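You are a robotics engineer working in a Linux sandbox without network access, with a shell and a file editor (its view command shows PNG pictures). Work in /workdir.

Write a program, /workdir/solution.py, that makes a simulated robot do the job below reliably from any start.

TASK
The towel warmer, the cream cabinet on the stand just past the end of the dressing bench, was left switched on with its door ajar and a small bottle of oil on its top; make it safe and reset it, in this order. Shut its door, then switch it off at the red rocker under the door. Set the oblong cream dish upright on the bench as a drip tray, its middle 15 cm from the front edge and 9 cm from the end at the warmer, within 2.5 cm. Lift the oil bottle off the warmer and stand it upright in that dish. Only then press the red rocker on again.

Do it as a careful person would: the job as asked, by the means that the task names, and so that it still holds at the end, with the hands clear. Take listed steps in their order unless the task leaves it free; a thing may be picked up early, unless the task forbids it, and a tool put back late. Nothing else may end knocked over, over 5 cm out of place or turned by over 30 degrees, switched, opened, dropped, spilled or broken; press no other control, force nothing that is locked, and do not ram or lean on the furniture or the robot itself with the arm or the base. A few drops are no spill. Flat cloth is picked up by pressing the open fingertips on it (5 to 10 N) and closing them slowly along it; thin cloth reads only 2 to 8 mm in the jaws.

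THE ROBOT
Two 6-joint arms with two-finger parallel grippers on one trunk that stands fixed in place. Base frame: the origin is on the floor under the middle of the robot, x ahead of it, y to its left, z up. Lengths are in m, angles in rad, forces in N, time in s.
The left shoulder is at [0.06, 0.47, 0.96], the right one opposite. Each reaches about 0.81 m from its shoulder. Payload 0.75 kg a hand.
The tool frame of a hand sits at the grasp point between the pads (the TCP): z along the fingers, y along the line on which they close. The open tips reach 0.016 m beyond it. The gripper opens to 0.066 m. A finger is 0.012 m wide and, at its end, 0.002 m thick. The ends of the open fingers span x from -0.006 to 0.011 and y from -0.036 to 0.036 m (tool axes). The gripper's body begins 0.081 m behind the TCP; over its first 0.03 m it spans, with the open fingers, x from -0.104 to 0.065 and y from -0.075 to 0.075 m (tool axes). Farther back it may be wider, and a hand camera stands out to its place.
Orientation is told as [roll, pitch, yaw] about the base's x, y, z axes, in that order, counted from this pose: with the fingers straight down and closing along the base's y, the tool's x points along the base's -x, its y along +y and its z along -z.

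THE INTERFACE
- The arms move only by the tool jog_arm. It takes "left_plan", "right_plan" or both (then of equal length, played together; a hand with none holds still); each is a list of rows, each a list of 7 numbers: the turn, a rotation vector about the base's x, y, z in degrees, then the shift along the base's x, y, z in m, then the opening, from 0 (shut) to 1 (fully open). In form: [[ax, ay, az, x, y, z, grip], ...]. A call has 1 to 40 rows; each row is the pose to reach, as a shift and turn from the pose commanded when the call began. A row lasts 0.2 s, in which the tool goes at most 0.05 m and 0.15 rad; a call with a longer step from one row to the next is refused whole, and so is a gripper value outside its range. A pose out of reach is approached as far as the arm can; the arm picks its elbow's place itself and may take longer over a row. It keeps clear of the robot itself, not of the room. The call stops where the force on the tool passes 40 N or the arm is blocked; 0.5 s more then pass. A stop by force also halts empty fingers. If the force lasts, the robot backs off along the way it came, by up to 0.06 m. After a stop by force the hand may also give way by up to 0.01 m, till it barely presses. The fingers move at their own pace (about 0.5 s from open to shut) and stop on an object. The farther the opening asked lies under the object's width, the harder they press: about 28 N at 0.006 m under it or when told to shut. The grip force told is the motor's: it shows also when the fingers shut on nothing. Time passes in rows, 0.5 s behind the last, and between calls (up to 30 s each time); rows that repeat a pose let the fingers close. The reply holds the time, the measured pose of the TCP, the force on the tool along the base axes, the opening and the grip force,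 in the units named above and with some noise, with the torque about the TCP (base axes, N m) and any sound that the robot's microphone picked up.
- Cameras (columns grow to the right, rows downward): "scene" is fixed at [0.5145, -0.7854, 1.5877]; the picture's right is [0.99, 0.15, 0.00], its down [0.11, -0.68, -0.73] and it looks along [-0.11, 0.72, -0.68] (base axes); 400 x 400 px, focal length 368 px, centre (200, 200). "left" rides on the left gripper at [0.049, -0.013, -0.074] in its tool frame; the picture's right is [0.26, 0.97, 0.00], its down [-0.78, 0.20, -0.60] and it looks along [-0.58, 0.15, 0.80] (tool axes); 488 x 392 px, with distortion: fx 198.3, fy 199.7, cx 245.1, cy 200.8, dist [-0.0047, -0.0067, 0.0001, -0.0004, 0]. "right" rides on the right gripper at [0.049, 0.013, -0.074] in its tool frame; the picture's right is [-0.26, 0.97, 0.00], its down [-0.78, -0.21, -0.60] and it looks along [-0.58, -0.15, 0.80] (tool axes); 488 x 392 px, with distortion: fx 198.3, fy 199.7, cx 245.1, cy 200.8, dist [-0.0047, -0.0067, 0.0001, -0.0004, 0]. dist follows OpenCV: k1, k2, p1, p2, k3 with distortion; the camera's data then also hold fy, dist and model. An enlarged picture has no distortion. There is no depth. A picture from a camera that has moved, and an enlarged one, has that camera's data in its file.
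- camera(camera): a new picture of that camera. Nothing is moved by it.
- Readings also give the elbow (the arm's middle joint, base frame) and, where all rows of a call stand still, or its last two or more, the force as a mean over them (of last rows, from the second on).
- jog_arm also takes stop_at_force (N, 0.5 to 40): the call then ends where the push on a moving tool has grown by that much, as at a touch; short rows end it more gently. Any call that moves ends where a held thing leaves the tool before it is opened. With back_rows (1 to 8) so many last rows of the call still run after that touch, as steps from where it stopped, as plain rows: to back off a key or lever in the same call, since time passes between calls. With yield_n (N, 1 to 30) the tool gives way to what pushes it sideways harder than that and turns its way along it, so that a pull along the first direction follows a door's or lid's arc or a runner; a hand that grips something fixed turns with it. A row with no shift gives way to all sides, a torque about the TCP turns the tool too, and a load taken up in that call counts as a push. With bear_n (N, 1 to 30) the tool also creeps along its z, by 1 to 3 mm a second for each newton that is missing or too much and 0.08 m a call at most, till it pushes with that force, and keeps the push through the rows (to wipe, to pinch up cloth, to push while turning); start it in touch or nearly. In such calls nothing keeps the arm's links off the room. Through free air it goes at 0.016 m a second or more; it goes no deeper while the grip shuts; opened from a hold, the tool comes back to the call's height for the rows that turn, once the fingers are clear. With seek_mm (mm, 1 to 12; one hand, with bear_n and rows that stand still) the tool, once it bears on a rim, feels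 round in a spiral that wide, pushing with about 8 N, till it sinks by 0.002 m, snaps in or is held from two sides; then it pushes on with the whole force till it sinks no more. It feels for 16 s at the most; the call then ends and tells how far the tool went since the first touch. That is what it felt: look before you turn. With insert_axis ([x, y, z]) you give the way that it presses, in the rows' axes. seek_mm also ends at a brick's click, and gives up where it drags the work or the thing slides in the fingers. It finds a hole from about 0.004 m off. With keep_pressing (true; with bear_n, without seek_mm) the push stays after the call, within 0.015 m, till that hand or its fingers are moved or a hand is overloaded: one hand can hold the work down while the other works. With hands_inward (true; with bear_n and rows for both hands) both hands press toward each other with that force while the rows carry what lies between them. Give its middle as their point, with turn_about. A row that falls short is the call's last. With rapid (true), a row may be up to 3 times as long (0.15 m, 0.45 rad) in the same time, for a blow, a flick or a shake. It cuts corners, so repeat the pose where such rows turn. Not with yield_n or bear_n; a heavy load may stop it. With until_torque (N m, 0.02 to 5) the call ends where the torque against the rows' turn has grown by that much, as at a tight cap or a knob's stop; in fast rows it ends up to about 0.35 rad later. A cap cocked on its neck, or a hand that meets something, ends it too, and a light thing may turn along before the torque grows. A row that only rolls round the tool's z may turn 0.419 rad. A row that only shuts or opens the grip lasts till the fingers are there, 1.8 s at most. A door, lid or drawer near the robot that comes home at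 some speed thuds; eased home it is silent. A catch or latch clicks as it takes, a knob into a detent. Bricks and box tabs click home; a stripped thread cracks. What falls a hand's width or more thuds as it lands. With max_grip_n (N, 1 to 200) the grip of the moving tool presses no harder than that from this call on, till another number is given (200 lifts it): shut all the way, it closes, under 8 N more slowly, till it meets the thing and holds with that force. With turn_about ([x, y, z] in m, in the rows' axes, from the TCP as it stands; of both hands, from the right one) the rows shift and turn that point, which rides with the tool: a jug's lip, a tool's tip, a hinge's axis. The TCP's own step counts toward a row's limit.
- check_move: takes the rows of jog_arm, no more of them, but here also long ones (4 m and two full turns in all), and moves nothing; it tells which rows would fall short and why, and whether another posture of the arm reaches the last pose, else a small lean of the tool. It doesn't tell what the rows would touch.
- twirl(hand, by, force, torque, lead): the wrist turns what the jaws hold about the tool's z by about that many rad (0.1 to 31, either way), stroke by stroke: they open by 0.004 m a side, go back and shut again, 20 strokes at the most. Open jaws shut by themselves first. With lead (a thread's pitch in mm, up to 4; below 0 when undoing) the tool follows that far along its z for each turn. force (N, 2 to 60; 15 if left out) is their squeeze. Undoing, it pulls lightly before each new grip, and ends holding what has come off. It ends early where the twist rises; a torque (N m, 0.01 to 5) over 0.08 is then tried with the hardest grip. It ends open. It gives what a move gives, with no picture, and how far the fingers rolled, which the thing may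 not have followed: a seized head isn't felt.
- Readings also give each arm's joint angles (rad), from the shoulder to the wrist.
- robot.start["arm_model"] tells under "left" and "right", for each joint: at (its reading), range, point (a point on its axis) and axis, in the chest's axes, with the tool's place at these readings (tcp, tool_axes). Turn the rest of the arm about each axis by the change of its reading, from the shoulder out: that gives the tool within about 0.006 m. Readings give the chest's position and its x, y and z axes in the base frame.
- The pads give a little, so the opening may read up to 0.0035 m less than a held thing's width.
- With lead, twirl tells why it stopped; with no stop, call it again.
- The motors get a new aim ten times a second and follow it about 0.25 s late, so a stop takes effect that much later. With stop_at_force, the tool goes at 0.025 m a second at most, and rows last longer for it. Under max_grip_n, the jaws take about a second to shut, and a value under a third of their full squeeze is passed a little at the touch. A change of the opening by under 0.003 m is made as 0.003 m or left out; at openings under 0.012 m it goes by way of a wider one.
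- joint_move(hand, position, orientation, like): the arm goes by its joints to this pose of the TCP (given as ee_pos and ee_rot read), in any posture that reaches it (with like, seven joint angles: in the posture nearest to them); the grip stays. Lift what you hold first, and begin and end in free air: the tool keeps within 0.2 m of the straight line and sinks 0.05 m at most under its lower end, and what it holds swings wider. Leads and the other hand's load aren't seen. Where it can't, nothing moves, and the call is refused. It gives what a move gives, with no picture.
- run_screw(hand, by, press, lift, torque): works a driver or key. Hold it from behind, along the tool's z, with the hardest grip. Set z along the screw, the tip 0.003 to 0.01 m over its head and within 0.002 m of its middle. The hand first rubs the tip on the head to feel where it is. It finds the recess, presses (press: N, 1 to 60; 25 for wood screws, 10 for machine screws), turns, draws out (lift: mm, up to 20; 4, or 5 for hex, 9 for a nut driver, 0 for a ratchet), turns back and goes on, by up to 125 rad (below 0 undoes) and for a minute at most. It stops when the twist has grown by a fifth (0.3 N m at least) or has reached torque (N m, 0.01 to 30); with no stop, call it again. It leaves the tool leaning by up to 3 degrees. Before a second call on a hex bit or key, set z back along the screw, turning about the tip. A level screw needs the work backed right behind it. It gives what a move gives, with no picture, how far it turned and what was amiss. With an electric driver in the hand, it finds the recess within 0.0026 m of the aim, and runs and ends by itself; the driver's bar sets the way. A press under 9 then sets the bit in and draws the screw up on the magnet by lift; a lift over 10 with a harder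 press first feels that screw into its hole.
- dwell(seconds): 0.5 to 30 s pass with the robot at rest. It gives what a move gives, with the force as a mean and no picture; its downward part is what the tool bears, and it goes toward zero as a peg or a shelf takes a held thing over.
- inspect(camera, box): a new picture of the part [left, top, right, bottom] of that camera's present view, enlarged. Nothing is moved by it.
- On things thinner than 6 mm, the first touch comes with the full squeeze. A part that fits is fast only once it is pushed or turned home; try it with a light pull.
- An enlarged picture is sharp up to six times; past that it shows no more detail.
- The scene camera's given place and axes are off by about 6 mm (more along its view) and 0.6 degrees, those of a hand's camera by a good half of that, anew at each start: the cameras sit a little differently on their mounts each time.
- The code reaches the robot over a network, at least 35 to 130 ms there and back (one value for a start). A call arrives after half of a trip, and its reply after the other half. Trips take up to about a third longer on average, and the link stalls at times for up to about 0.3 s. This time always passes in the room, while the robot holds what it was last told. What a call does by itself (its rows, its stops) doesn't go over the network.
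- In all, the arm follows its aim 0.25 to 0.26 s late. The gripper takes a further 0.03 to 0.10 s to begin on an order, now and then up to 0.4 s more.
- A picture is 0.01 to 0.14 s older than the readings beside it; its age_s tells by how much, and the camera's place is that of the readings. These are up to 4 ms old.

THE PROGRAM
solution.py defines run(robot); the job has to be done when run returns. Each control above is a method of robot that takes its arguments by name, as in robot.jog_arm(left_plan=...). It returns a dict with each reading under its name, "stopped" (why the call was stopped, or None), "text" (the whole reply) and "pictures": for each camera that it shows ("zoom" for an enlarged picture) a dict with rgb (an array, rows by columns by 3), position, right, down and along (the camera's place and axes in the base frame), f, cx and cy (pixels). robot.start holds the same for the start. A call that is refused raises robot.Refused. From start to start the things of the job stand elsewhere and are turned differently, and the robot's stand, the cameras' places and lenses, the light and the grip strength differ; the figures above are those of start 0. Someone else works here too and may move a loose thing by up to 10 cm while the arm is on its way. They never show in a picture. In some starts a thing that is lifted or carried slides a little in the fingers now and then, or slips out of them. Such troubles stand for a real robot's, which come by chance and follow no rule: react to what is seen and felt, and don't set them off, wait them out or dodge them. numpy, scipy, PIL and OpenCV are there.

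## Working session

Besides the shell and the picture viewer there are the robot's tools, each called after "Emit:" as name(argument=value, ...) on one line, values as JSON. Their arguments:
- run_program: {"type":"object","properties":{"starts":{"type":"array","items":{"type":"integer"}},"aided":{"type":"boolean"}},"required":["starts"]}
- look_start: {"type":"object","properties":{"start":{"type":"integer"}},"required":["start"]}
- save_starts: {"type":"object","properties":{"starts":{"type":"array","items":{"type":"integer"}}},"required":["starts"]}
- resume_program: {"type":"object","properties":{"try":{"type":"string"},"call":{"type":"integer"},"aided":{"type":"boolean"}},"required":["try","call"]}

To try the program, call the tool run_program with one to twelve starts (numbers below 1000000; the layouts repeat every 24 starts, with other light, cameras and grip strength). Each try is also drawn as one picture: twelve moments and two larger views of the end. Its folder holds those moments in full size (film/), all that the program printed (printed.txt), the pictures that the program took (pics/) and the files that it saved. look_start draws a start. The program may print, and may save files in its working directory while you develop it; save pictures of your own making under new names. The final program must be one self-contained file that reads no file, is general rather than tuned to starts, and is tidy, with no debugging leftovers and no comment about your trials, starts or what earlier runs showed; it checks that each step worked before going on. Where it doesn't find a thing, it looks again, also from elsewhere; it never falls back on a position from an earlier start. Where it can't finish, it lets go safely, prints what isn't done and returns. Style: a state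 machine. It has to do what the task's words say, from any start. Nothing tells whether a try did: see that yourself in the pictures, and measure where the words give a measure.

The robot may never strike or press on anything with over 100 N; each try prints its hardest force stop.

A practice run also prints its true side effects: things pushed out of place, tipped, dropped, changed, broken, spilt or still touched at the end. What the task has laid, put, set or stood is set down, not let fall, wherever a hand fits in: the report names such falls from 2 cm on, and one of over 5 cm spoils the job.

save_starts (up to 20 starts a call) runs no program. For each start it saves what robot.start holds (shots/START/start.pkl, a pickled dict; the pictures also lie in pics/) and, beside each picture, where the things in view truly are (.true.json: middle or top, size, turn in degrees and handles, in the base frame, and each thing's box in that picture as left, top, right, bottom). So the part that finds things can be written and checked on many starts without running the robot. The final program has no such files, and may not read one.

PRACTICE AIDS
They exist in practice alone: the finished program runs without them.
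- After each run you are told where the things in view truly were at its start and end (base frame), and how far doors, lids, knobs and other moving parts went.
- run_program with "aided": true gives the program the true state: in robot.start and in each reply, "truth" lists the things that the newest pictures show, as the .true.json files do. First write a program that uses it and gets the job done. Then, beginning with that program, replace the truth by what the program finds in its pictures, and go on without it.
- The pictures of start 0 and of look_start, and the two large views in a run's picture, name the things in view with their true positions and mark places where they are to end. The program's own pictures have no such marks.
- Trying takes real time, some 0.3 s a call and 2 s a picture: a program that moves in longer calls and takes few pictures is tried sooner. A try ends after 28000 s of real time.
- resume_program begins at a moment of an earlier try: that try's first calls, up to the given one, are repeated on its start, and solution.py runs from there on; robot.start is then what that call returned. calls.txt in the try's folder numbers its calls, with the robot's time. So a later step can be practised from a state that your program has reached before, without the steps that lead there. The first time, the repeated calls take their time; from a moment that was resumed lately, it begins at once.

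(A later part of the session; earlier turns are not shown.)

Emit:
run_program(starts=[13,7,19,2], aided=true)

```text
start 13: the program ran to its end; ended at 242 s after 275 calls; force stops 0; side effects: none; picture: runs/013_start13/film.png
truly, at the start (base frame, m): towel warmer door middle [0.388, 0.293, 0.999], turned to 25.0 degrees (shut 0.0, open 110.0); soap dish middle [0.458, -0.288, 0.862], turned 180.0 degrees; oil dropper bottle middle [0.53, 0.19, 1.18], turned 180.0 degrees; lid middle [0.53, 0.19, 1.214], turned -180.0 degrees
truly, at the end (base frame, m): towel warmer door middle [0.477, 0.279, 0.999], turned to -0.0 degrees (shut 0.0, open 110.0); towel warmer switch middle [0.478, 0.13, 0.834], turned to 7.0 degrees (shut -7.0, open 7.0); soap dish middle [0.458, -0.288, 0.862], turned 180.0 degrees; oil dropper bottle middle [0.53, 0.19, 1.18], turned 180.0 degrees; lid middle [0.53, 0.19, 1.214], turned -180.0 degrees
truly, parts that move: towel warmer door turns from 0 (shut) to 110 (open) degrees: 25 at the start, 0 to 25 on the way, -0 at the end; towel warmer switch turns from -7 (shut) to 7 (open) degrees: 7 at the start, 7 to 7 on the way, 7 at the end
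switch off: the lamp does not show the warmer off
switch off: the lamp does not show the warmer off
switch off: the lamp does not show the warmer off
not done: switch off, set the dish, stand the bottle, switch on

start 7: the program ran to its end; ended at 250 s after 236 calls; force stops 0; side effects: none; picture: runs/013_start7/film.png
truly, at the start (base frame, m): towel warmer door middle [0.438, 0.443, 0.999], turned to 25.0 degrees (shut 0.0, open 110.0); soap dish middle [0.622, -0.184, 0.862], turned 180.0 degrees; dressing bench top top [0.79, -0.71, 0.85], turned -180.0 degrees; oil dropper bottle middle [0.58, 0.34, 1.18], turned 180.0 degrees; lid middle [0.58, 0.34, 1.214], turned -180.0 degrees
truly, at the end (base frame, m): towel warmer door middle [0.527, 0.429, 0.999], turned to -0.0 degrees (shut 0.0, open 110.0); towel warmer switch middle [0.528, 0.28, 0.834], turned to 7.0 degrees (shut -7.0, open 7.0); soap dish middle [0.554, -0.036, 0.862], turned 180.0 degrees; oil dropper bottle middle [0.554, -0.037, 0.898], turned 133.0 degrees
truly, parts that move: towel warmer door turns from 0 (shut) to 110 (open) degrees: 25 at the start, 0 to 25 on the way, -0 at the end; towel warmer switch turns from -7 (shut) to 7 (open) degrees: 7 at the start, -6.9 to 7 on the way, 7 at the end; bench top left drawer slides from 0 (shut) to 430 (open) mm: 0 at the start, 0 to 0 on the way, 0 at the end
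done

start 19: the program ran to its end; ended at 330 s after 322 calls; force stops 0; side effects: none; picture: runs/013_start19/film.png
truly, at the start (base frame, m): towel warmer door middle [0.438, 0.343, 0.999], turned to 25.0 degrees (shut 0.0, open 110.0); soap dish middle [0.501, -0.315, 0.862], turned 180.0 degrees; dressing bench top top [0.79, -0.81, 0.85], turned -180.0 degrees; oil dropper bottle middle [0.58, 0.24, 1.18], turned 180.0 degrees; lid middle [0.58, 0.24, 1.214], turned -180.0 degrees
truly, at the end (base frame, m): towel warmer door middle [0.527, 0.329, 0.999], turned to -0.0 degrees (shut 0.0, open 110.0); towel warmer switch middle [0.528, 0.18, 0.834], turned to 6.9 degrees (shut -7.0, open 7.0); soap dish middle [0.552, -0.133, 0.862], turned 180.0 degrees; dressing bench top top [0.79, -0.81, 0.85], turned -180.0 degrees; oil dropper bottle middle [0.554, -0.141, 0.898], turned 141.0 degrees
truly, parts that move: towel warmer door turns from 0 (shut) to 110 (open) degrees: 25 at the start, 0 to 25 on the way, -0 at the end; towel warmer switch turns from -7 (shut) to 7 (open) degrees: 7 at the start, -7 to 7 on the way, 6.9 at the end; bench top left drawer slides from 0 (shut) to 430 (open) mm: 0 at the start, 0 to 0 on the way, 0 at the end
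switch on: the lamp does not show the warmer on
done

start 2: the program ran to its end; ended at 239 s after 269 calls; force stops 0; side effects: none; picture: runs/013_start2/film.png
truly, at the start (base frame, m): towel warmer door middle [0.488, 0.293, 0.999], turned to 25.0 degrees (shut 0.0, open 110.0); soap dish middle [0.537, -0.203, 0.862], turned 180.0 degrees; dressing bench top top [0.84, -0.86, 0.85], turned -180.0 degrees; oil dropper bottle middle [0.63, 0.19, 1.18], turned 180.0 degrees; lid middle [0.63, 0.19, 1.214], turned -180.0 degrees
truly, at the end (base frame, m): towel warmer door middle [0.577, 0.279, 0.999], turned to -0.0 degrees (shut 0.0, open 110.0); towel warmer switch middle [0.578, 0.13, 0.834], turned to 6.9 degrees (shut -7.0, open 7.0); soap dish middle [0.537, -0.203, 0.862], turned 180.0 degrees; oil dropper bottle middle [0.63, 0.19, 1.18], turned 180.0 degrees; lid middle [0.63, 0.19, 1.214], turned -180.0 degrees
truly, parts that move: towel warmer door turns from 0 (shut) to 110 (open) degrees: 25 at the start, 0 to 25 on the way, -0 at the end; towel warmer switch turns from -7 (shut) to 7 (open) degrees: 7 at the start, 3.9 to 7 on the way, 6.9 at the end
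switch off: the lamp does not show the warmer off
switch off: the lamp does not show the warmer off
switch off: the lamp does not show the warmer off
not done: switch off, set the dish, stand the bottle, switch on
```

```bash
cd /workdir && ls runs | tail -20 && wc -l src/*.py && cat runs/013_start13/log.txt | cut -c1-220 | sed -n 1,200p
```

```text
006_start35
006_start37
006_start7
007_start19
008_start19
008_start20
008_start27
008_start7
009_start19
010_start19
011_start19
011_start2
011_start7
012_start13
012_start19
012_start7
013_start13
013_start19
013_start2
013_start7
   52 src/a_head.py
  217 src/b_vision.py
  164 src/c_loose.py
   85 src/c_things.py
  298 src/d_arm.py
  183 src/d_errand.py
  285 src/e_job.py
  211 src/old_vision.py
   57 src/x_arm.py
   38 src/x_exp.py
   40 src/x_run.py
   72 src/z_log.py
 1702 total
===== survey
      truth p dish [0.458, -0.288, 0.862] 0
      truth bottle [0.53, 0.19, 1.18] 0
      truth switch [0.478, 0.13, 0.834] 7.0
===== shut_door
[8] t=7.6 l grip p=[0.3021 0.4744 1.1574]  w=0.0 F=[0.8, -0.4, 6.5] 
[10] t=11.8 l glide p=[0.3289 0.3564 1.0778] err=[-0.2  1.6 -1.4] rot=0.6 w=0.0 F=[9.7, -3.5, 7.0] 
[11] look left off=[-0.4 -0.2 -0.2  1.4 -0.6  2. ]
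[12] t=13.2 l glide p=[0.3556 0.3404 1.078 ] err=[-0.6 -1.8 -1.2] rot=0.4 w=0.0 F=[-8.7, 5.2, -5.9] 
[13] t=14.1 l _play p=[0.3605 0.3394 1.0765] lag=[ 0.1 -0.  -1.6] w=0.0 F=[-9.3, 1.8, -6.2] 
[14] t=14.8 l _play p=[0.3648 0.3382 1.078 ] lag=[-0.3 -0.4 -0.1] w=0.0 F=[-9.1, 2.1, -5.1] 
[15] t=15.6 l _play p=[0.3702 0.338  1.0783] lag=[0.3 0.3 0.1] w=0.0 F=[-10.6, 2.5, -4.8] 
[16] t=16.3 l _play p=[0.3746 0.3376 1.0782] lag=[-0.   0.8  0.1] w=0.0 F=[-9.4, 4.8, -5.1] 
[17] t=17.1 l _play p=[0.3787 0.3366 1.0788] lag=[-0.7  0.6  0.5] w=0.0 F=[-10.7, 2.1, -4.8] 
[18] t=17.8 l _play p=[0.3839 0.3361 1.0781] lag=[-0.2  1.  -0.2] w=0.0 F=[-11.0, 2.4, -4.6] 
[19] t=18.6 l _play p=[0.3892 0.3353 1.0787] lag=[0.3 1.1 0.3] w=0.0 F=[-10.2, 2.2, -4.7] 
[20] t=19.3 l _play p=[0.3946 0.3342 1.0785] lag=[0.9 0.9 0.1] w=0.0 F=[-10.7, 2.3, -4.1] 
[21] t=20.3 l _play p=[0.3993 0.3331 1.0792] lag=[0.9 0.6 0.8] w=0.0 F=[-8.5, 3.2, -2.8] 
[22] t=21.0 l _play p=[0.4041 0.3324 1.0783] lag=[ 0.9  0.8 -0.1] w=0.0 F=[-11.2, 1.3, -4.4] 
[23] t=21.8 l _play p=[0.4089 0.3315 1.0786] lag=[0.9 0.9 0.1] w=0.0 F=[-10.6, 1.8, -4.2] 
[24] t=22.5 l _play p=[0.4138 0.3316 1.0794] lag=[1.1 1.8 0.8] w=0.0 F=[-9.4, 4.1, -5.2] 
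[25] t=23.3 l _play p=[0.4176 0.3306 1.0791] lag=[0.1 1.6 0.6] w=0.0 F=[-11.4, 2.7, -4.1] 
[26] t=24.0 l _play p=[0.423  0.3291 1.0798] lag=[0.8 1.1 1.2] w=0.0 F=[-10.2, 2.7, -4.0] 
[27] t=24.8 l _play p=[0.4279 0.3273 1.0794] lag=[1.  0.1 0.7] w=0.0 F=[-11.3, 2.1, -3.7] 
[28] t=25.5 l _play p=[0.4326 0.3262 1.0799] lag=[ 0.9 -0.1  1.2] w=0.0 F=[-10.6, 3.0, -4.2] 
[29] t=26.3 l _play p=[0.4372 0.3261 1.0803] lag=[0.8 0.7 1.5] w=0.0 F=[-10.3, 4.6, -4.7] 
[30] t=27.0 l _play p=[0.4423 0.3255 1.0797] lag=[1.1 1.  0.9] w=0.0 F=[-11.0, 2.6, -4.2]  heard: click
[30] t=27.0 l feel p=[0.4423 0.3255 1.0797] err=[-41.7   8.9   0.5] rot=1.1 w=0.0 F=[-11.0, 2.6, -4.2]  heard: click
[31] t=28.4 l glide p=[0.411  0.3351 1.1015] err=[-0.6 -2.1 -1.1] rot=0.5 w=0.0 F=[11.8, -2.6, 3.3] 
[32] t=31.3 l glide p=[0.2845 0.3815 1.1604] err=[ 0.3 -2.3  0.4] rot=1.1 w=0.0 F=[-8.6, 2.8, -12.1] 
===== switch_off
[40] t=35.1 l grip p=[0.2987 0.4699 1.1592]  w=0.0 F=[10.0, -0.8, 4.4] 
[42] t=40.4 l glide p=[0.3736 0.1359 0.879 ] err=[-1.1  1.1 -0.7] rot=0.6 w=0.0 F=[-6.8, 9.2, 5.6] 
[43] t=41.1 l glide p=[0.3857 0.1356 0.8793] err=[ 1.2  1.1 -0.4] rot=0.4 w=0.0 F=[-8.0, 6.5, 6.2] 
[44] look left off=[-0.8 -0.2 -0.2  1.6 -0.7  1.6]
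[45] zoom left off=[-0.8 -0.2 -0.2  1.6 -0.7  1.6]
[46] t=42.5 l glide p=[0.4156 0.1329 0.8751] err=[ 1.8 -1.1  1. ] rot=0.2 w=0.0 F=[-10.2, 8.4, 4.2] 
[47] t=43.4 l glide p=[0.4271 0.1336 0.8699] err=[-0.5  0.  -0.1] rot=0.1 w=0.0 F=[-9.4, 8.4, 4.3] 
[48] zoom left off=[-0.8 -0.2 -0.2  1.6 -0.7  1.6]
## rocker [0.4765 0.1303 0.8364] True
[50] t=45.1 l glide p=[0.4404 0.1331 0.8424] err=[-1.6  0.  -2.7] rot=0.7 w=0.0 F=[-8.3, 5.2, 7.0] 
[51] t=46.2 l glide p=[0.4555 0.1322 0.8475] err=[ 0.6 -0.5  2.4] rot=0.6 w=0.0 F=[-10.5, 7.5, 5.4] 
[52] t=47.0 l _play p=[0.4578 0.1324 0.8469] lag=[ 0.9  0.2 -0.4] w=0.0 F=[-7.5, 3.7, -3.3] 
[53] t=47.8 l _play p=[0.4589 0.1324 0.8456] lag=[ 0.6  0.2 -1.6] w=0.0 F=[-9.5, 8.8, 6.2] 
[54] t=48.5 l _play p=[0.4596 0.1322 0.8451] lag=[-0.2  0.  -1.9] w=0.0 F=[-9.6, 7.1, 6.7] 
[55] t=49.2 l _play p=[0.4617 0.1336 0.8458] lag=[ 0.5  1.4 -1. ] w=0.0 F=[-10.6, 8.0, 5.5] 
[56] t=50.0 l _play p=[0.4613 0.133  0.845 ] lag=[-1.4  0.7 -1.6] w=0.0 F=[-13.3, 7.8, 5.9] 
[57] t=50.8 l _play p=[0.462  0.1317 0.8444] lag=[-2.1 -0.5 -2.1] w=0.0 F=[-14.9, 9.1, 5.5] 
[58] t=51.5 l _play p=[0.462  0.1315 0.8432] lag=[-3.5 -0.7 -3. ] w=0.0 F=[-17.2, 12.3, 5.2] 
[59] t=52.3 l _play p=[0.4623 0.1314 0.8425] lag=[-4.8 -0.8 -3.6] w=0.0 F=[-19.7, 11.4, 6.4] 
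[60] t=53.0 l _play p=[0.4625 0.1307 0.8421] lag=[-5.9 -1.5 -3.9] w=0.0 F=[-22.8, 11.8, 6.5] 
[61] t=53.8 l _play p=[0.4628 0.1305 0.8415] lag=[-7.1 -1.7 -4.3] w=0.0 F=[-26.5, 13.2, 7.8] 
[61] t=53.8 l feel p=[0.4628 0.1305 0.8415] err=[-12.9  -1.7  -3.6] rot=1.6 w=0.0 F=[-26.5, 13.2, 7.8] 
## tip [-0.0012 -0.0078 -0.0008]
[62] t=55.1 l glide p=[0.4322 0.1335 0.8378] err=[-1.9  0.2 -7.3] rot=0.8 w=0.0 F=[10.7, -6.8, -9.7] 
[63] t=56.3 l glide p=[0.4142 0.1321 0.8665] err=[-0.1  0.3 -7.6] rot=0.8 w=0.0 F=[8.7, -7.2, -10.5] 
[64] t=57.2 l glide p=[0.4275 0.1312 0.8705] err=[-0.7 -0.3  0.4] rot=0.1 w=0.0 F=[-10.8, 7.8, 4.1] 
[65] zoom left off=[-0.8 -0.2 -0.2  1.6 -0.7  1.6]
## rocker [0.4766 0.1302 0.8366] True
[67] t=58.9 l glide p=[0.4416 0.1313 0.8449] err=[-0.5  0.3 -0.4] rot=0.2 w=0.0 F=[-7.7, 6.5, 6.9] 
[68] t=60.1 l glide p=[0.4554 0.13   0.8464] err=[ 0.4 -0.7  1. ] rot=0.4 w=0.0 F=[-11.3, 6.8, 5.5] 
[69] t=60.8 l _play p=[0.4575 0.1313 0.8452] lag=[ 0.6  1.2 -1.1] w=0.0 F=[-10.2, 6.4, 5.9] 
[70] t=61.6 l _play p=[0.4592 0.1304 0.8449] lag=[ 0.9  0.3 -1.3] w=0.0 F=[-9.6, 8.0, 4.9] 
[71] t=62.3 l _play p=[0.461  0.1304 0.8451] lag=[ 1.2  0.3 -1. ] w=0.0 F=[-10.4, 6.7, 4.4] 
[72] t=63.3 l _play p=[0.4617 0.1305 0.8447] lag=[ 0.4  0.4 -1.3] w=0.0 F=[-10.7, 8.3, 6.6] 
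[73] t=64.0 l _play p=[0.4622 0.1304 0.8443] lag=[-0.5  0.3 -1.7] w=0.0 F=[-13.2, 9.3, 5.9] 
[74] t=64.8 l _play p=[0.4618 0.1302 0.844 ] lag=[-2.3  0.2 -1.9] w=0.0 F=[-12.7, 7.6, 4.6] 
[75] t=65.5 l _play p=[0.4621 0.13   0.8434] lag=[-3.5 -0.1 -2.4] w=0.0 F=[-16.4, 9.8, 4.7] 
[76] t=66.3 l _play p=[0.4625 0.1288 0.8428] lag=[-4.6 -1.3 -3. ] w=0.0 F=[-19.5, 12.0, 6.9] 
[77] t=67.0 l _play p=[0.4627 0.1286 0.842 ] lag=[-5.8 -1.4 -3.7] w=0.0 F=[-26.0, 13.8, 9.2] 
[77] t=67.0 l feel p=[0.4627 0.1286 0.842 ] err=[-13.1  -1.5  -3.3] rot=1.2 w=0.0 F=[-26.0, 13.8, 9.2] 
## tip [-0.0014 -0.0096 -0.0005]
[78] t=68.4 l glide p=[0.4335 0.1325 0.8432] err=[-0.7  1.2 -2.1] rot=0.6 w=0.0 F=[10.4, -8.2, -9.9] 
[79] t=69.6 l glide p=[0.4136 0.1351 0.8744] err=[-0.9 -0.6  0.1] rot=0.5 w=0.0 F=[9.2, -6.2, -11.2] 
[80] t=70.5 l glide p=[0.4266 0.1331 0.8689] err=[-1.6 -2.2 -1.4] rot=0.8 w=0.0 F=[-8.5, 6.9, 6.0] 
[81] zoom left off=[-0.8 -0.2 -0.2  1.6 -0.7  1.6]
## rocker [0.4763 0.1302 0.8362] True
[83] t=72.2 l glide p=[0.442  0.1366 0.8443] err=[ 0.2  1.7 -0.6] rot=0.9 w=0.0 F=[-8.3, 6.2, 8.0] 
[84] t=73.4 l glide p=[0.4558 0.1348 0.8467] err=[1.  0.2 1.8] rot=0.5 w=0.0 F=[-10.9, 7.0, 5.2] 
[85] t=74.1 l _play p=[0.4573 0.1341 0.8463] lag=[ 0.1 -0.6 -0.3] w=0.0 F=[-9.9, 7.5, 4.0] 
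[86] t=74.9 l _play p=[0.458  0.133  0.8464] lag=[-0.6 -1.7 -0.1] w=0.0 F=[-10.6, 7.5, 4.7] 
[87] t=75.6 l _play p=[0.4596 0.1337 0.8459] lag=[-0.4 -1.  -0.4] w=0.0 F=[-10.5, 7.4, 4.9] 
[88] t=76.6 l _play p=[0.4618 0.1341 0.8463] lag=[ 0.4 -0.5  0.1] w=0.0 F=[-10.0, 7.2, 6.1] 
[89] t=77.3 l _play p=[0.4619 0.1337 0.8454] lag=[-0.9 -0.9 -0.7] w=0.0 F=[-12.0, 8.0, 6.2] 
[90] t=78.1 l _play p=[0.4618 0.1332 0.8436] lag=[-2.4 -1.3 -2.3] w=0.0 F=[-14.2, 9.4, 5.8] 
[91] t=79.0 l _play p=[0.4621 0.132  0.8438] lag=[-3.5 -2.4 -2. ] w=0.0 F=[-15.7, 9.1, 5.3] 
[92] t=79.8 l _play p=[0.4625 0.132  0.8432] lag=[-4.6 -2.4 -2.4] w=0.0 F=[-18.9, 11.2, 7.0] 
[93] t=80.5 l _play p=[0.4626 0.1318 0.8425] lag=[-5.9 -2.6 -3.1] w=0.0 F=[-25.1, 13.7, 9.1] 
[93] t=80.5 l feel p=[0.4626 0.1318 0.8425] err=[-12.9  -2.3  -2.4] rot=1.6 w=0.0 F=[-25.1, 13.7, 9.1] 
## tip [-0.0012 -0.0065  0.0004]
[94] t=81.9 l glide p=[0.4343 0.1371 0.8433] err=[ 0.4  1.9 -1.6] rot=0.5 w=0.0 F=[9.2, -8.0, -9.5] 
[95] t=83.0 l glide p=[0.415  0.1311 0.8716] err=[ 0.8  1.3 -2.3] rot=0.4 w=0.0 F=[7.3, -8.0, -10.6] 
[96] t=84.0 l glide p=[0.4279 0.1288 0.8702] err=[-0.1 -0.7  0.3] rot=0.2 w=0.0 F=[-10.4, 8.7, 3.8] 
[97] zoom left off=[-0.8 -0.2 -0.2  1.6 -0.7  1.6]
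## rocker [0.4766 0.13   0.8365] True
[99] t=85.6 l glide p=[0.4432 0.1306 0.8439] err=[ 1.1  1.8 -1.4] rot=0.5 w=0.0 F=[-8.4, 7.1, 6.6] 
[100] t=86.8 l glide p=[0.4534 0.1269 0.8441] err=[-1.5 -1.6 -1.2] rot=1.0 w=0.0 F=[-11.0, 6.3, 4.8] 
[101] t=87.5 l _play p=[0.4549 0.1283 0.8433] lag=[-0.1  1.3 -0.9] w=0.0 F=[-9.1, 7.9, 4.7] 
[102] t=88.3 l _play p=[0.4558 0.1282 0.844 ] lag=[-0.7  1.2 -0.3] w=0.0 F=[-9.1, 8.4, 5.9] 
[103] t=89.0 l _play p=[0.457  0.1278 0.8437] lag=[-0.9  0.7 -0.7] w=0.0 F=[-10.2, 7.1, 4.8] 
[104] t=89.8 l _play p=[0.4585 0.1267 0.8451] lag=[-0.9 -0.5  0.7] w=0.0 F=[-10.5, 7.8, 5.3] 
[105] t=90.5 l _play p=[0.4601 0.127  0.8443] lag=[-0.7 -0.3 -0.2] w=0.0 F=[-9.9, 7.5, 5.8] 
[106] t=91.3 l _play p=[0.4618 0.1279 0.8439] lag=[-0.6  0.6 -0.7] w=0.0 F=[-11.9, 7.4, 4.9] 
[107] t=92.0 l _play p=[0.4617 0.1273 0.8435] lag=[-2.2 -0.1 -1.2] w=0.0 F=[-14.8, 8.9, 6.2] 
[108] t=92.8 l _play p=[0.4622 0.1266 0.8437] lag=[-3.2 -0.9 -1. ] w=0.0 F=[-16.7, 9.5, 6.1] 
[109] t=93.5 l _play p=[0.462  0.1262 0.843 ] lag=[-4.8 -1.3 -1.8] w=0.0 F=[-17.6, 9.5, 6.0] 
[110] t=94.3 l _play p=[0.4619 0.1263 0.8428] lag=[-6.4 -1.3 -2. ] w=0.0 F=[-24.4, 12.3, 8.6] 
[110] t=94.3 l feel p=[0.4619 0.1263 0.8428] err=[-13.8  -1.7  -2.4] rot=1.3 w=0.0 F=[-24.4, 12.3, 8.6] 
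## tip [-0.0022 -0.0119  0.0004]
[111] t=95.8 l glide p=[0.4354 0.1295 0.847 ] err=[1.2 0.4 1.8] rot=0.9 w=0.0 F=[10.6, -8.6, -9.4] 
[112] t=97.0 l glide p=[0.4156 0.1348 0.8745] err=[1.2 1.3 0.3] rot=0.9 w=0.0 F=[9.1, -6.8, -11.6] 
[113] t=97.9 l glide p=[0.4274 0.1307 0.8735] err=[-0.8 -2.4  3.2] rot=0.6 w=0.0 F=[-10.8, 7.5, 4.0] 
[114] zoom left off=[-0.8 -0.2 -0.2  1.6 -0.7  1.6]
## rocker [0.477  0.1302 0.8364] True
## switch off: the lamp does not show the warmer off
===== clear_hands
[116] t=101.7 l glide p=[0.2396 0.3054 1.1574] err=[ 3.1 -1.5 -2.6] rot=0.4 w=0.0 F=[-7.7, 5.6, -12.0] 
===== switch_off
[118] t=104.5 l grip p=[0.2977 0.4695 1.1638]  w=0.0 F=[5.2, -0.6, -2.0] 
[120] t=109.7 l glide p=[0.373  0.1355 0.8772] err=[-1.7  0.7 -2.6] rot=0.8 w=0.0 F=[-6.4, 8.6, 5.5] 
[121] t=110.4 l glide p=[0.386  0.1351 0.8795] err=[ 1.5  0.6 -0.3] rot=0.3 w=0.0 F=[-9.1, 8.2, 6.6] 
[122] look left off=[-0.9 -0.2 -0.2  1.6 -0.7  1.5]
[123] zoom left off=[-0.9 -0.2 -0.2  1.6 -0.7  1.5]
[124] t=111.6 l glide p=[0.4129 0.1346 0.8727] err=[-0.5  1.6 -1.5] rot=0.3 w=0.0 F=[-9.6, 7.7, 3.9] 
[125] t=112.5 l glide p=[0.427  0.1318 0.8704] err=[-0.1 -0.8  0.1] rot=0.4 w=0.0 F=[-9.8, 7.7, 4.7] 
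[126] zoom left off=[-0.9 -0.2 -0.2  1.6 -0.7  1.5]
## rocker [0.4761 0.1292 0.8365] True
[128] t=114.2 l glide p=[0.441  0.1313 0.8462] err=[-0.6 -0.7  0.9] rot=0.3 w=0.0 F=[-9.0, 6.9, 7.0] 
[129] t=115.4 l glide p=[0.4534 0.1317 0.8439] err=[-1.   0.1 -1.3] rot=0.4 w=0.0 F=[-9.0, 7.8, 5.5] 
[130] t=116.3 l _play p=[0.4566 0.1321 0.845 ] lag=[1.7 0.4 1. ] w=0.0 F=[-9.0, 5.2, 7.1] 
[131] t=117.2 l _play p=[0.4577 0.1326 0.8451] lag=[1.4 0.9 1. ] w=0.0 F=[-9.4, 7.9, 4.4] 
[132] t=118.0 l _play p=[0.458  0.132  0.8448] lag=[0.2 0.4 0.6] w=0.0 F=[-10.4, 6.7, 2.8] 
[133] t=118.7 l _play p=[0.4601 0.1314 0.8455] lag=[ 0.8 -0.1  1.3] w=0.0 F=[-11.4, 6.4, 4.6] 
[134] t=119.5 l _play p=[0.4607 0.1309 0.8454] lag=[ 0.  -0.6  1.1] w=0.0 F=[-11.0, 7.1, 4.6] 
[135] t=120.2 l _play p=[0.4613 0.1305 0.8445] lag=[-0.9 -1.   0.1] w=0.0 F=[-12.7, 7.1, 5.6] 
[136] t=121.0 l _play p=[0.4616 0.1303 0.843 ] lag=[-2.  -1.2 -1.5] w=0.0 F=[-11.2, 6.7, 7.4] 
[137] t=121.7 l _play p=[0.4616 0.1296 0.8426] lag=[-3.4 -1.8 -2. ] w=0.0 F=[-14.9, 8.2, 6.3] 
[138] t=122.5 l _play p=[0.4617 0.1291 0.8417] lag=[-4.8 -2.3 -3. ] w=0.0 F=[-23.4, 11.1, 7.7] 
[139] t=123.2 l _play p=[0.4621 0.1295 0.8415] lag=[-5.9 -1.8 -3.3] w=0.0 F=[-22.4, 13.8, 6.8] 
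[139] t=123.2 l feel p=[0.4621 0.1295 0.8415] err=[-13.2  -1.6  -3.7] rot=1.2 w=0.0 F=[-22.4, 13.8, 6.8] 
## tip [-0.0014 -0.0078 -0.0009]
[140] t=124.6 l glide p=[0.4352 0.1322 0.8421] err=[ 1.5  0.1 -3.1] rot=0.3 w=0.0 F=[10.0, -9.4, -10.4] 
[141] t=125.7 l glide p=[0.4156 0.1313 0.8716] err=[ 1.6  0.5 -2.6] rot=0.8 w=0.0 F=[8.6, -7.6, -11.8] 
[142] t=126.7 l glide p=[0.4275 0.1295 0.8694] err=[-0.3 -0.9 -0.8] rot=0.1 w=0.0 F=[-9.9, 8.4, 4.5] 
[143] zoom left off=[-0.9 -0.2 -0.2  1.6 -0.7  1.5]
## rocker [0.4755 0.1289 0.8367] True
[145] t=128.4 l glide p=[0.4419 0.1298 0.8476] err=[0.8 0.  2.1] rot=0.4 w=0.0 F=[-8.6, 6.7, 6.4] 
[146] t=129.5 l glide p=[0.4536 0.1299 0.845 ] err=[-0.3  0.5 -0.5] rot=0.3 w=0.0 F=[-9.9, 6.6, 4.7] 
[147] t=130.3 l _play p=[0.4554 0.1299 0.8452] lag=[0.4 0.1 0.1] w=0.0 F=[-10.3, 7.5, 4.8] 
[148] t=131.0 l _play p=[0.4562 0.13   0.8442] lag=[-0.3  0.2 -0.8] w=0.0 F=[-10.9, 6.8, 4.4] 
[149] t=131.8 l _play p=[0.4581 0.1308 0.8441] lag=[ 0.3  1.  -1. ] w=0.0 F=[-9.9, 6.5, 4.9] 
[150] t=132.5 l _play p=[0.4598 0.1315 0.8441] lag=[ 0.5  1.8 -1.1] w=0.0 F=[-10.3, 8.9, 4.6] 
[151] t=133.3 l _play p=[0.4611 0.1304 0.8446] lag=[ 0.4  0.8 -0.5] w=0.0 F=[-10.5, 8.0, 6.1] 
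[152] t=134.0 l _play p=[0.4608 0.1296 0.8439] lag=[-1.3  0.1 -1.3] w=0.0 F=[-14.3, 10.3, 5.2] 
[153] t=134.8 l _play p=[0.4618 0.1291 0.844 ] lag=[-1.6 -0.3 -1.3] w=0.0 F=[-16.2, 10.2, 5.6] 
[154] t=135.5 l _play p=[0.4615 0.1292 0.8418] lag=[-3.3 -0.1 -3.4] w=0.0 F=[-21.6, 12.9, 7.7] 
[155] t=136.3 l _play p=[0.4616 0.1285 0.8421] lag=[-4.7 -0.8 -3.2] w=0.0 F=[-18.9, 12.1, 8.2] 
[156] t=137.0 l _play p=[0.462  0.1281 0.8423] lag=[-5.7 -1.1 -3.1] w=0.0 F=[-26.1, 14.6, 10.3] 
[156] t=137.0 l feel p=[0.462  0.1281 0.8423] err=[-12.7  -0.7  -3.2] rot=1.2 w=0.0 F=[-26.1, 14.6, 10.3] 
## tip [-0.001  -0.0088 -0.0004]
[157] t=138.4 l glide p=[0.4354 0.1323 0.846 ] err=[2.3 2.3 0.5] rot=0.6 w=0.0 F=[10.7, -7.9, -9.4] 
[158] t=139.5 l glide p=[0.4145 0.1361 0.8731] err=[ 1.1  1.6 -1.4] rot=0.3 w=0.0 F=[10.0, -8.1, -11.1] 
[159] t=140.5 l glide p=[0.4262 0.1342 0.8691] err=[-1.1  0.2 -1.4] rot=0.7 w=0.0 F=[-10.2, 7.7, 4.8] 
[160] zoom left off=[-0.9 -0.2 -0.2  1.6 -0.7  1.5]
## rocker [0.4757 0.1293 0.8364] True
[162] t=142.2 l glide p=[0.4427 0.1343 0.8478] err=[1.5 0.3 2.7] rot=0.7 w=0.0 F=[-8.4, 7.2, 7.6] 
[163] t=143.1 l glide p=[0.4537 0.1349 0.844 ] err=[-0.4  1.2 -1.1] rot=0.6 w=0.0 F=[-9.8, 7.8, 5.3] 
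[164] t=143.9 l _play p=[0.4547 0.1333 0.8432] lag=[-0.4 -1.5 -0.9] w=0.0 F=[-9.3, 6.8, 7.8] 
[165] t=144.6 l _play p=[0.4557 0.1333 0.8437] lag=[-0.9 -1.4 -0.5] w=0.0 F=[-7.8, 4.8, 7.6] 
[166] t=145.4 l _play p=[0.457  0.1341 0.8433] lag=[-0.9 -0.4 -1. ] w=0.0 F=[-9.4, 6.5, 6.8] 
[167] t=146.1 l _play p=[0.4586 0.1328 0.8435] lag=[-0.8 -1.6 -0.9] w=0.0 F=[-10.5, 7.0, 4.7] 
[168] t=146.9 l _play p=[0.46   0.133  0.8429] lag=[-0.8 -1.3 -1.5] w=0.0 F=[-8.3, 8.0, 3.8] 
[169] t=147.6 l _play p=[0.4612 0.1321 0.844 ] lag=[-1.  -2.1 -0.4] w=0.0 F=[-11.4, 7.4, 5.6] 
[170] t=148.4 l _play p=[0.461  0.1323 0.8432] lag=[-2.6 -1.8 -1.4] w=0.0 F=[-12.3, 9.9, 5.3] 
[171] t=149.1 l _play p=[0.4612 0.1314 0.842 ] lag=[-3.8 -2.5 -2.6] w=0.0 F=[-18.1, 10.4, 7.5] 
[172] t=149.9 l _play p=[0.4615 0.1314 0.8422] lag=[-4.9 -2.4 -2.5] w=0.0 F=[-19.9, 12.7, 10.5] 
[173] t=150.6 l _play p=[0.4615 0.1314 0.8422] lag=[-6.3 -2.3 -2.6] w=0.0 F=[-21.9, 12.6, 10.8] 
[173] t=150.6 l feel p=[0.4615 0.1314 0.8422] err=[-13.4  -1.7  -3. ] rot=1.7 w=0.0 F=[-21.9, 12.6, 10.8] 
## tip [-0.0016 -0.0059 -0.0001]
[174] t=152.0 l glide p=[0.4339 0.1333 0.8476] err=[ 0.6 -0.9  2.4] rot=0.2 w=0.0 F=[9.6, -9.0, -9.3] 
[175] t=153.2 l glide p=[0.4154 0.1298 0.8764] err=[1.9 0.9 2.3] rot=0.6 w=0.0 F=[9.0, -7.2, -11.4] 
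[176] t=154.2 l glide p=[0.4284 0.1288 0.8669] err=[ 1.   0.3 -3.2] rot=0.8 w=0.0 F=[-7.6, 7.7, 5.6] 
[177] zoom left off=[-0.9 -0.2 -0.2  1.6 -0.7  1.5]
## rocker [0.4753 0.1294 0.8365] True
[179] t=155.9 l glide p=[0.437  0.1263 0.8456] err=[-3.9 -1.9  0.4] rot=1.1 w=0.0 F=[-9.2, 6.2, 7.8] 
[180] t=157.0 l glide p=[0.4538 0.1265 0.8479] err=[ 0.1 -1.4  2.7] rot=0.7 w=0.0 F=[-10.0, 7.1, 5.5] 
[181] t=157.8 l _play p=[0.4566 0.1275 0.849 ] lag=[1.3 0.9 1.3] w=0.0 F=[-3.8, 1.4, -10.9] 
[182] t=158.6 l _play p=[0.4591 0.1271 0.8485] lag=[2.3 0.4 1. ] w=0.0 F=[-10.2, 8.4, 4.2] 
[183] t=159.3 l _play p=[0.4594 0.1279 0.8462] lag=[ 1.2  1.2 -1.1] w=0.0 F=[-10.7, 6.5, 5.7] 
[184] t=160.0 l _play p=[0.4604 0.1279 0.8451] lag=[ 0.7  1.1 -2.1] w=0.0 F=[-12.2, 8.5, 5.4] 
[185] t=160.8 l _play p=[0.461  0.1276 0.8455] lag=[-0.2  0.8 -1.4] w=0.0 F=[-13.2, 8.5, 4.7] 
[186] t=161.6 l _play p=[0.4611 0.1272 0.8442] lag=[-1.6  0.3 -2.5] w=0.0 F=[-16.3, 10.4, 6.5] 
[187] t=162.3 l _play p=[0.4612 0.1256 0.8434] lag=[-3.  -1.3 -3.1] w=0.0 F=[-18.7, 10.9, 7.0] 
[188] t=163.1 l _play p=[0.4613 0.1253 0.843 ] lag=[-4.3 -1.7 -3.3] w=0.0 F=[-22.0, 9.5, 7.0] 
[189] t=163.8 l _play p=[0.4616 0.1257 0.843 ] lag=[-5.5 -1.4 -3.1] w=0.0 F=[-23.1, 14.2, 9.4] 
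[190] t=164.6 l _play p=[0.462  0.1254 0.8426] lag=[-6.6 -1.8 -3.3] w=0.0 F=[-31.4, 17.1, 10.2] 
[190] t=164.6 l feel p=[0.462  0.1254 0.8426] err=[-12.5  -2.   -2.6] rot=1.2 w=0.0 F=[-31.4, 17.1, 10.2] 
## tip [-0.0008 -0.0121  0.0002]
[191] t=165.9 l glide p=[0.4324 0.1281 0.845 ] err=[-0.6 -0.4 -0.2] rot=0.3 w=0.0 F=[10.4, -7.7, -9.6] 
[192] t=167.0 l glide p=[0.4128 0.134  0.8751] err=[-0.4  1.1  0.9] rot=0.4 w=0.0 F=[8.4, -7.6, -11.3] 
```

```bash
cd /workdir && cat src/a_head.py src/e_job.py
```

```text
"""Make a towel warmer safe and reset it.

A state machine shuts the door, switches the warmer off, sets the dish at its place on the
bench, stands the oil bottle in the dish and switches the warmer on again. The fixed camera
finds the furniture and checks every step; the hand cameras guide the last centimetres.
"""
import collections
import copy
import itertools

import cv2
import numpy as np
from scipy.spatial.transform import Rotation

EX, EY, UP = np.eye(3)


class Trouble(Exception):
    """A step cannot be done."""


def unit(v):
    v = np.asarray(v, float)
    return v / np.linalg.norm(v, axis=-1, keepdims=True)


def cross(a, b):
    return a[..., [1, 2, 0]] * b[..., [2, 0, 1]] - a[..., [2, 0, 1]] * b[..., [1, 2, 0]]


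def turn(rotvec):
    return Rotation.from_rotvec(rotvec).as_matrix()


def rotvec(matrix):
    return Rotation.from_matrix(matrix).as_rotvec()


def spin(angle):
    c, s = np.cos(angle), np.sin(angle)
    return np.array([[c, -s, 0.0], [s, c, 0.0], [0.0, 0.0, 1.0]])


def place(pose, local):
    """Base-frame points of points given in the level frame pose = (x, y, yaw)."""
    return np.asarray(local, float) @ spin(pose[2]).T + [pose[0], pose[1], 0.0]


def unplace(pose, points):
    return (np.asarray(points, float) - [pose[0], pose[1], 0.0]) @ spin(pose[2])


# ------------------------------------------------------------------ the job

# Places in the bench's frame and in the warmer's. Only the left arm reaches the warmer's top and
# only the right one the dish, so the bottle changes hands standing on the warmer's stand.
DISH_PLACE = (0.15, -0.09, BENCH_TOP)
ROCKER, LAMP = (0.012, -0.358, 0.834), (0.006, 0.0355, 0.0)
HANDOVER = (-0.055, -0.52, STAND_TOP)
WAY_DOWN = ((-0.085, -0.49, WARMER_TOP + 0.02), (-0.08, -0.53, 0.98), (-0.08, -0.53, 0.85))
FINGERTIP = np.array([-0.0016, 0.002, 0.0158])


def apart(a, b):
    return np.linalg.norm((a - b)[:2])


class Job:
    """The states of the job. Each returns the name of the next one or raises Trouble."""

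    def __init__(self, robot):
        self.robot = robot
        self.left, self.right = Arm(robot, "left", 0.0), Arm(robot, "right", -1.1)
        self.room = self.dish = self.bottle = self.errand = None
        self.done = set()

    def scene(self):
        """The fixed camera's whole view at twice its size, with the arms out of the way."""
        self.left.park()
        self.right.park()
        plain = self.robot.camera(camera="scene")["pictures"]["scene"]
        height, width = (size // 2 for size in plain["rgb"].shape[:2])
        tiles = []
        for top, left in itertools.product((0, height), (0, width)):
            zoom = self.robot.inspect(camera="scene", box=[left, top, left + width, top + height])["pictures"]["zoom"]
            small = cv2.resize(zoom["rgb"], (width, height), interpolation=cv2.INTER_AREA)
            gain = np.median((plain["rgb"][top:top + height, left:left + width] + 1.0) / (small + 1.0), axis=(0, 1))
            tiles.append({**zoom, "rgb": zoom["rgb"] * gain})
        rgb = np.vstack([np.hstack([tile["rgb"] for tile in row]) for row in (tiles[:2], tiles[2:])])
        view = View({**tiles[0], "rgb": np.clip(rgb, 0, 255).astype(np.uint8)})
        return view.nudged(self.room.nudge) if self.room else view

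    def survey(self):
        room = Room(self.scene())
        if not room.found:
            self.left.rest, self.right.rest = self.left.rest - 0.15, self.right.rest + 0.7
            raise Trouble("the warmer and the bench are not made out")
        self.room = room
        for arm in (self.left, self.right):
            arm.room = spin(room.corner[2])
            arm.calibrate()
        return "shut the door"

    # ---- the door and the rocker

    def shut_door(self):
        arm, room = self.left, self.room

        def on_door(angle, out):
            return arm.bringing(0.016 * UP, place(room.warmer - [0, 0, angle], (-out, -0.17, 1.07)), np.radians(35))

        arm.grip(0.0)
        arm.reach_out(*on_door(room.door, 0.05))
        arm.look(learn=True)
        arm.glide(*on_door(room.door, 0.02), pace=0.008, learn=False)
        arm.feel(*on_door(0.0, -0.04), pace=0.005, give=0.014)
        arm.back_off(0.04)
        angle = room.door_angle(self.scene())
        if angle is None or angle > 0.025:
            room.door = room.door if angle is None else angle
            raise Trouble("the door does not show shut")
        self.done.add("shut the door")
        return "switch off"

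    def at_rocker(self, face, offset):
        """The pose with the fingertip that far from the rocker's face, in the warmer's axes."""
        return self.left.bringing(FINGERTIP, face + spin(self.room.warmer[2]) @ offset, np.radians(27))

    def sight_rocker(self):
        arm, warmer = self.left, self.room.warmer
        guess = place(warmer, ROCKER)
        arm.reach_out(*self.at_rocker(guess, (-0.08, 0.0, 0.04)))
        for offset in ((-0.07, 0.0, 0.04), (-0.1, 0.04, 0.055), (-0.1, -0.03, 0.055)):
            arm.glide(*self.at_rocker(guess, offset))
            face = find_rocker(arm.look(learn=True), guess, spin(warmer[2])[:, 0])
            if face is not None:
                face = fit_rocker(arm.zoom(face, 0.035), face, warmer[2])
            if face is not None:
                return face
        raise Trouble("the rocker is not found")

    def switch(self, on):
        """Presses the rocker, its left half for on and its right half for off, till the lamp agrees."""
        arm, yaw = self.left, self.room.warmer[2]
        arm.grip(0.0)
        face = self.sight_rocker()
        for shift in (0.0, 0.002, -0.002, 0.004, None):
            aside = (0.0058 + (shift or 0.0)) * (1 if on else -1)
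            arm.glide(*self.at_rocker(face, (-0.05, aside, 0.032)))
            arm.glide(*self.at_rocker(face, (-0.036, aside, 0.028)), pace=0.008)
            face = fit_rocker(arm.zoom(face, 0.03), face, yaw)
            lit = None if face is None else lamp_lit(arm.look(), face + spin(yaw) @ LAMP)
            print("rocker", face, lit)
            if lit is on:
                return
            if lit is None or shift is None:
                raise Trouble("the lamp does not show the warmer " + ("on" if on else "off"))
            for gap in (0.022, 0.009):
                arm.glide(*self.at_rocker(face, (-gap, aside, 0.003)), pace=0.006)
            arm.feel(*self.at_rocker(face, (0.012, aside, 0.003)), pace=0.0015, give=0.006)
            print("tip", arm.pose[0] + arm.pose[1] @ FINGERTIP - face)
            arm.glide(*self.at_rocker(face, (-0.03, aside, 0.003)), pace=0.008, learn=False)

    def switch_off(self):
        self.switch(False)
        self.done.add("switch off")
        return "take stock"

    def switch_on(self):
        self.switch(True)
        self.done.add("switch on")
        return None

    # ---- the dish and the bottle

    def right_tilt(self, *feet):
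        """The steepest tilt at which the right hand reaches the bottle at all these places, or None."""
        for tilt in np.radians(np.arange(54, 33, -2)):
            if all(self.right.reaches(*self.right.bringing(np.zeros(3), np.array([*foot[:2], BENCH_TOP + 0.12]), tilt))
                   for foot in feet):
                return tilt
        return None

    def locate_dish(self, view):
        corner = self.room.corner
        dish = find_dish(view, place(corner, (0.17, -0.25, 0.0)), (0.17, 0.25))
        for spot in (DISH_PLACE, (0.15, -0.25, BENCH_TOP), (0.15, -0.42, BENCH_TOP)):
            dish = dish or DishErrand(self.right, corner[2]).go_and_see(place(corner, spot))
        if dish is None:
            raise Trouble("the dish is not found")
        return dish

    def locate_bottle(self, view):
        warmer, corner = self.room.warmer, self.room.corner
        in_dish, on_stand = np.array([*self.dish.pos[:2], BENCH_TOP + DISH_FLOOR]), place(warmer, HANDOVER)
        on_top = place(warmer, (0.15, -0.2, WARMER_TOP))
        bottle = None
        for foot, span in ((in_dish, 0.04), (on_top, (0.16, 0.22)), (on_stand + 0.06 * EX, (0.12, 0.1)),
                           (place(corner, (0.12, -0.12, BENCH_TOP)), 0.12)):
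            bottle = bottle or find_bottle(view, foot, span)
        for arm, foot, tilt in ((self.right, in_dish, 0.75), (self.right, on_stand, 0.7),
                                (self.left, place(warmer, (0.06, -0.3, WARMER_TOP)), LEVEL)):
            if bottle is None:
                bottle = BottleErrand(arm, tilt).go_and_see(foot)
                arm.park()
        if bottle is None:
            raise Trouble("the bottle is not found standing")
        return bottle

    def take_stock(self):
        """Looks where the dish and the bottle stand, and chooses the next step from that."""
        self.done -= {"set the dish", "stand the bottle"}
        view, goal = self.scene(), place(self.room.corner, DISH_PLACE)
        self.dish = self.locate_dish(view)
        self.bottle = self.locate_bottle(view)
        inside = (np.abs((self.bottle.pos - self.dish.pos) @ self.dish.axes) < [0.04, 0.025, 0.03]).all()
        print("stock", self.dish.pos, self.dish.pos - goal, self.dish.support, self.bottle.pos, self.bottle.support, self.bottle.tilt)
        if apart(self.dish.pos, goal) > (0.02 if inside else 0.014):
            return "empty the dish" if inside else "set the dish"
        self.done.add("set the dish")
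        if inside:
            self.done.add("stand the bottle")
            return "switch on"
        near = self.bottle.pos[2] < 1.0 and self.right_tilt(self.bottle.pos, goal)
        return "stand the bottle" if near else "fetch the bottle"

    def start(self, errand, guess):
        """Begins an errand; returns its thing as the hand camera sees it."""
        self.errand = errand
        seen = errand.go_and_see(guess)
        if seen is None:
            raise Trouble(f"the hand camera does not find the {errand.name}")
        return seen

    def set_dish(self):
        errand = DishErrand(self.right, self.room.corner[2])
        dish = self.start(errand, self.dish.pos)
        # What the two cameras differ by at the dish, they also differ by at its goal.
        differ = dish.pos - self.dish.pos if apart(dish.pos, self.dish.pos) < 0.02 else np.zeros(3)
        goal = place(self.room.corner, DISH_PLACE) + differ * [1, 1, 0]
        goal[2] = dish.pos[2]
        errand.bound_for(goal)
        errand.pick(dish)
        errand.carry(goal + errand.LIFT * UP, 0.01)
        errand.measure_hold()
        errand.lower(goal)
        return "take stock"

    def fetch_bottle(self):
        errand, warmer = BottleErrand(self.left, LEVEL), self.room.warmer
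        errand.pick(self.start(errand, self.bottle.pos))
        for spot in WAY_DOWN:
            if spot[2] < errand.trail[0][2] + 0.05:
                errand.carry(place(warmer, spot))
                errand.measure_hold()
        errand.carry(place(warmer, HANDOVER) + 0.025 * UP, 0.01)
        errand.lower(place(warmer, HANDOVER))
        return "take stock"

    def lift_over_dish(self, target):
        """Takes the bottle with the right hand and lifts it higher than the dish's rim."""
        errand = BottleErrand(self.right, self.right_tilt(self.bottle.pos, target))
        errand.pick(self.start(errand, self.bottle.pos))
        errand.carry(np.array([*errand.trail[0][:2], OVER_RIM]))
        return errand

    def stand_bottle(self):
        errand, dish = self.lift_over_dish(self.dish.pos), self.dish
        beside = dish.pos + spin(self.right.bearing(dish.pos)) @ [-0.04, 0.07, 0.0]
        errand.carry(np.array([*beside[:2], OVER_RIM]))
        dish = find_dish(errand.measure_hold(), dish.pos, 0.03)
        if dish is None or apart(dish.pos, self.dish.pos) > 0.022:
            raise Trouble("the dish is not at its place")
        errand.carry(np.array([*dish.pos[:2], OVER_RIM]), 0.01)
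        again = DishErrand.fit(errand.measure_hold(), dish.pos, dish.axes, 0.01)
        print("dish", dish.pos, dish.support, again.pos - dish.pos, again.support)
        if again.support < 0.35 or apart(again.pos, dish.pos) > 0.006:
            raise Trouble("the dish has moved")
        errand.lower(dish.pos + DISH_FLOOR * UP)
        return "take stock"

    def empty_dish(self):
        stand = place(self.room.warmer, HANDOVER)
        errand = self.lift_over_dish(stand)
        errand.carry(np.array([*stand[:2], OVER_RIM]))
        errand.lower(stand)
        return "take stock"

    def clear_hands(self):
        """Sets down whatever is held and draws both arms back."""
        errand, self.errand = self.errand, None
        try:
            if errand and errand.hold:
                errand.put_back()
        except (Trouble, self.robot.Refused) as trouble:
            print(f"putting the {errand.name} back: {trouble}")
            if errand.hold:
                self.errand = errand
                return
        for arm in (self.left, self.right):
            try:
                arm.park()
            except (Trouble, self.robot.Refused) as trouble:
                print(f"drawing back: {trouble}")


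LEVEL, OVER_RIM = np.radians(13), BENCH_TOP + DISH_HEIGHT + 0.016
STEPS = ("shut the door", "switch off", "set the dish", "stand the bottle", "switch on")


def run(robot):
    job = Job(robot)
    # Each state with its action, the state that follows trouble, and how often it may be entered.
    states = {
        "survey": (job.survey, "survey", 3),
        "shut the door": (job.shut_door, "shut the door", 3),
        "switch off": (job.switch_off, "switch off", 3),
        "take stock": (job.take_stock, "take stock", 20),
        "set the dish": (job.set_dish, "take stock", 6),
        "fetch the bottle": (job.fetch_bottle, "take stock", 4),
        "stand the bottle": (job.stand_bottle, "take stock", 5),
        "empty the dish": (job.empty_dish, "take stock", 3),
        "switch on": (job.switch_on, "switch on", 3),
    }
    state, entered, troubles = "survey", collections.Counter(), 0
    while state and entered[state] < states[state][2] and troubles < 3:
        action, after_trouble, _ = states[state]
        entered[state] += 1
        try:
            state, troubles = action(), 0
        except (Trouble, robot.Refused) as trouble:
            print(f"{state}: {trouble}")
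            job.clear_hands()
            state, troubles = after_trouble, troubles + 1
    job.clear_hands()
    missing = [step for step in STEPS if step not in job.done]
    print("not done: " + ", ".join(missing) if missing else "done")
```

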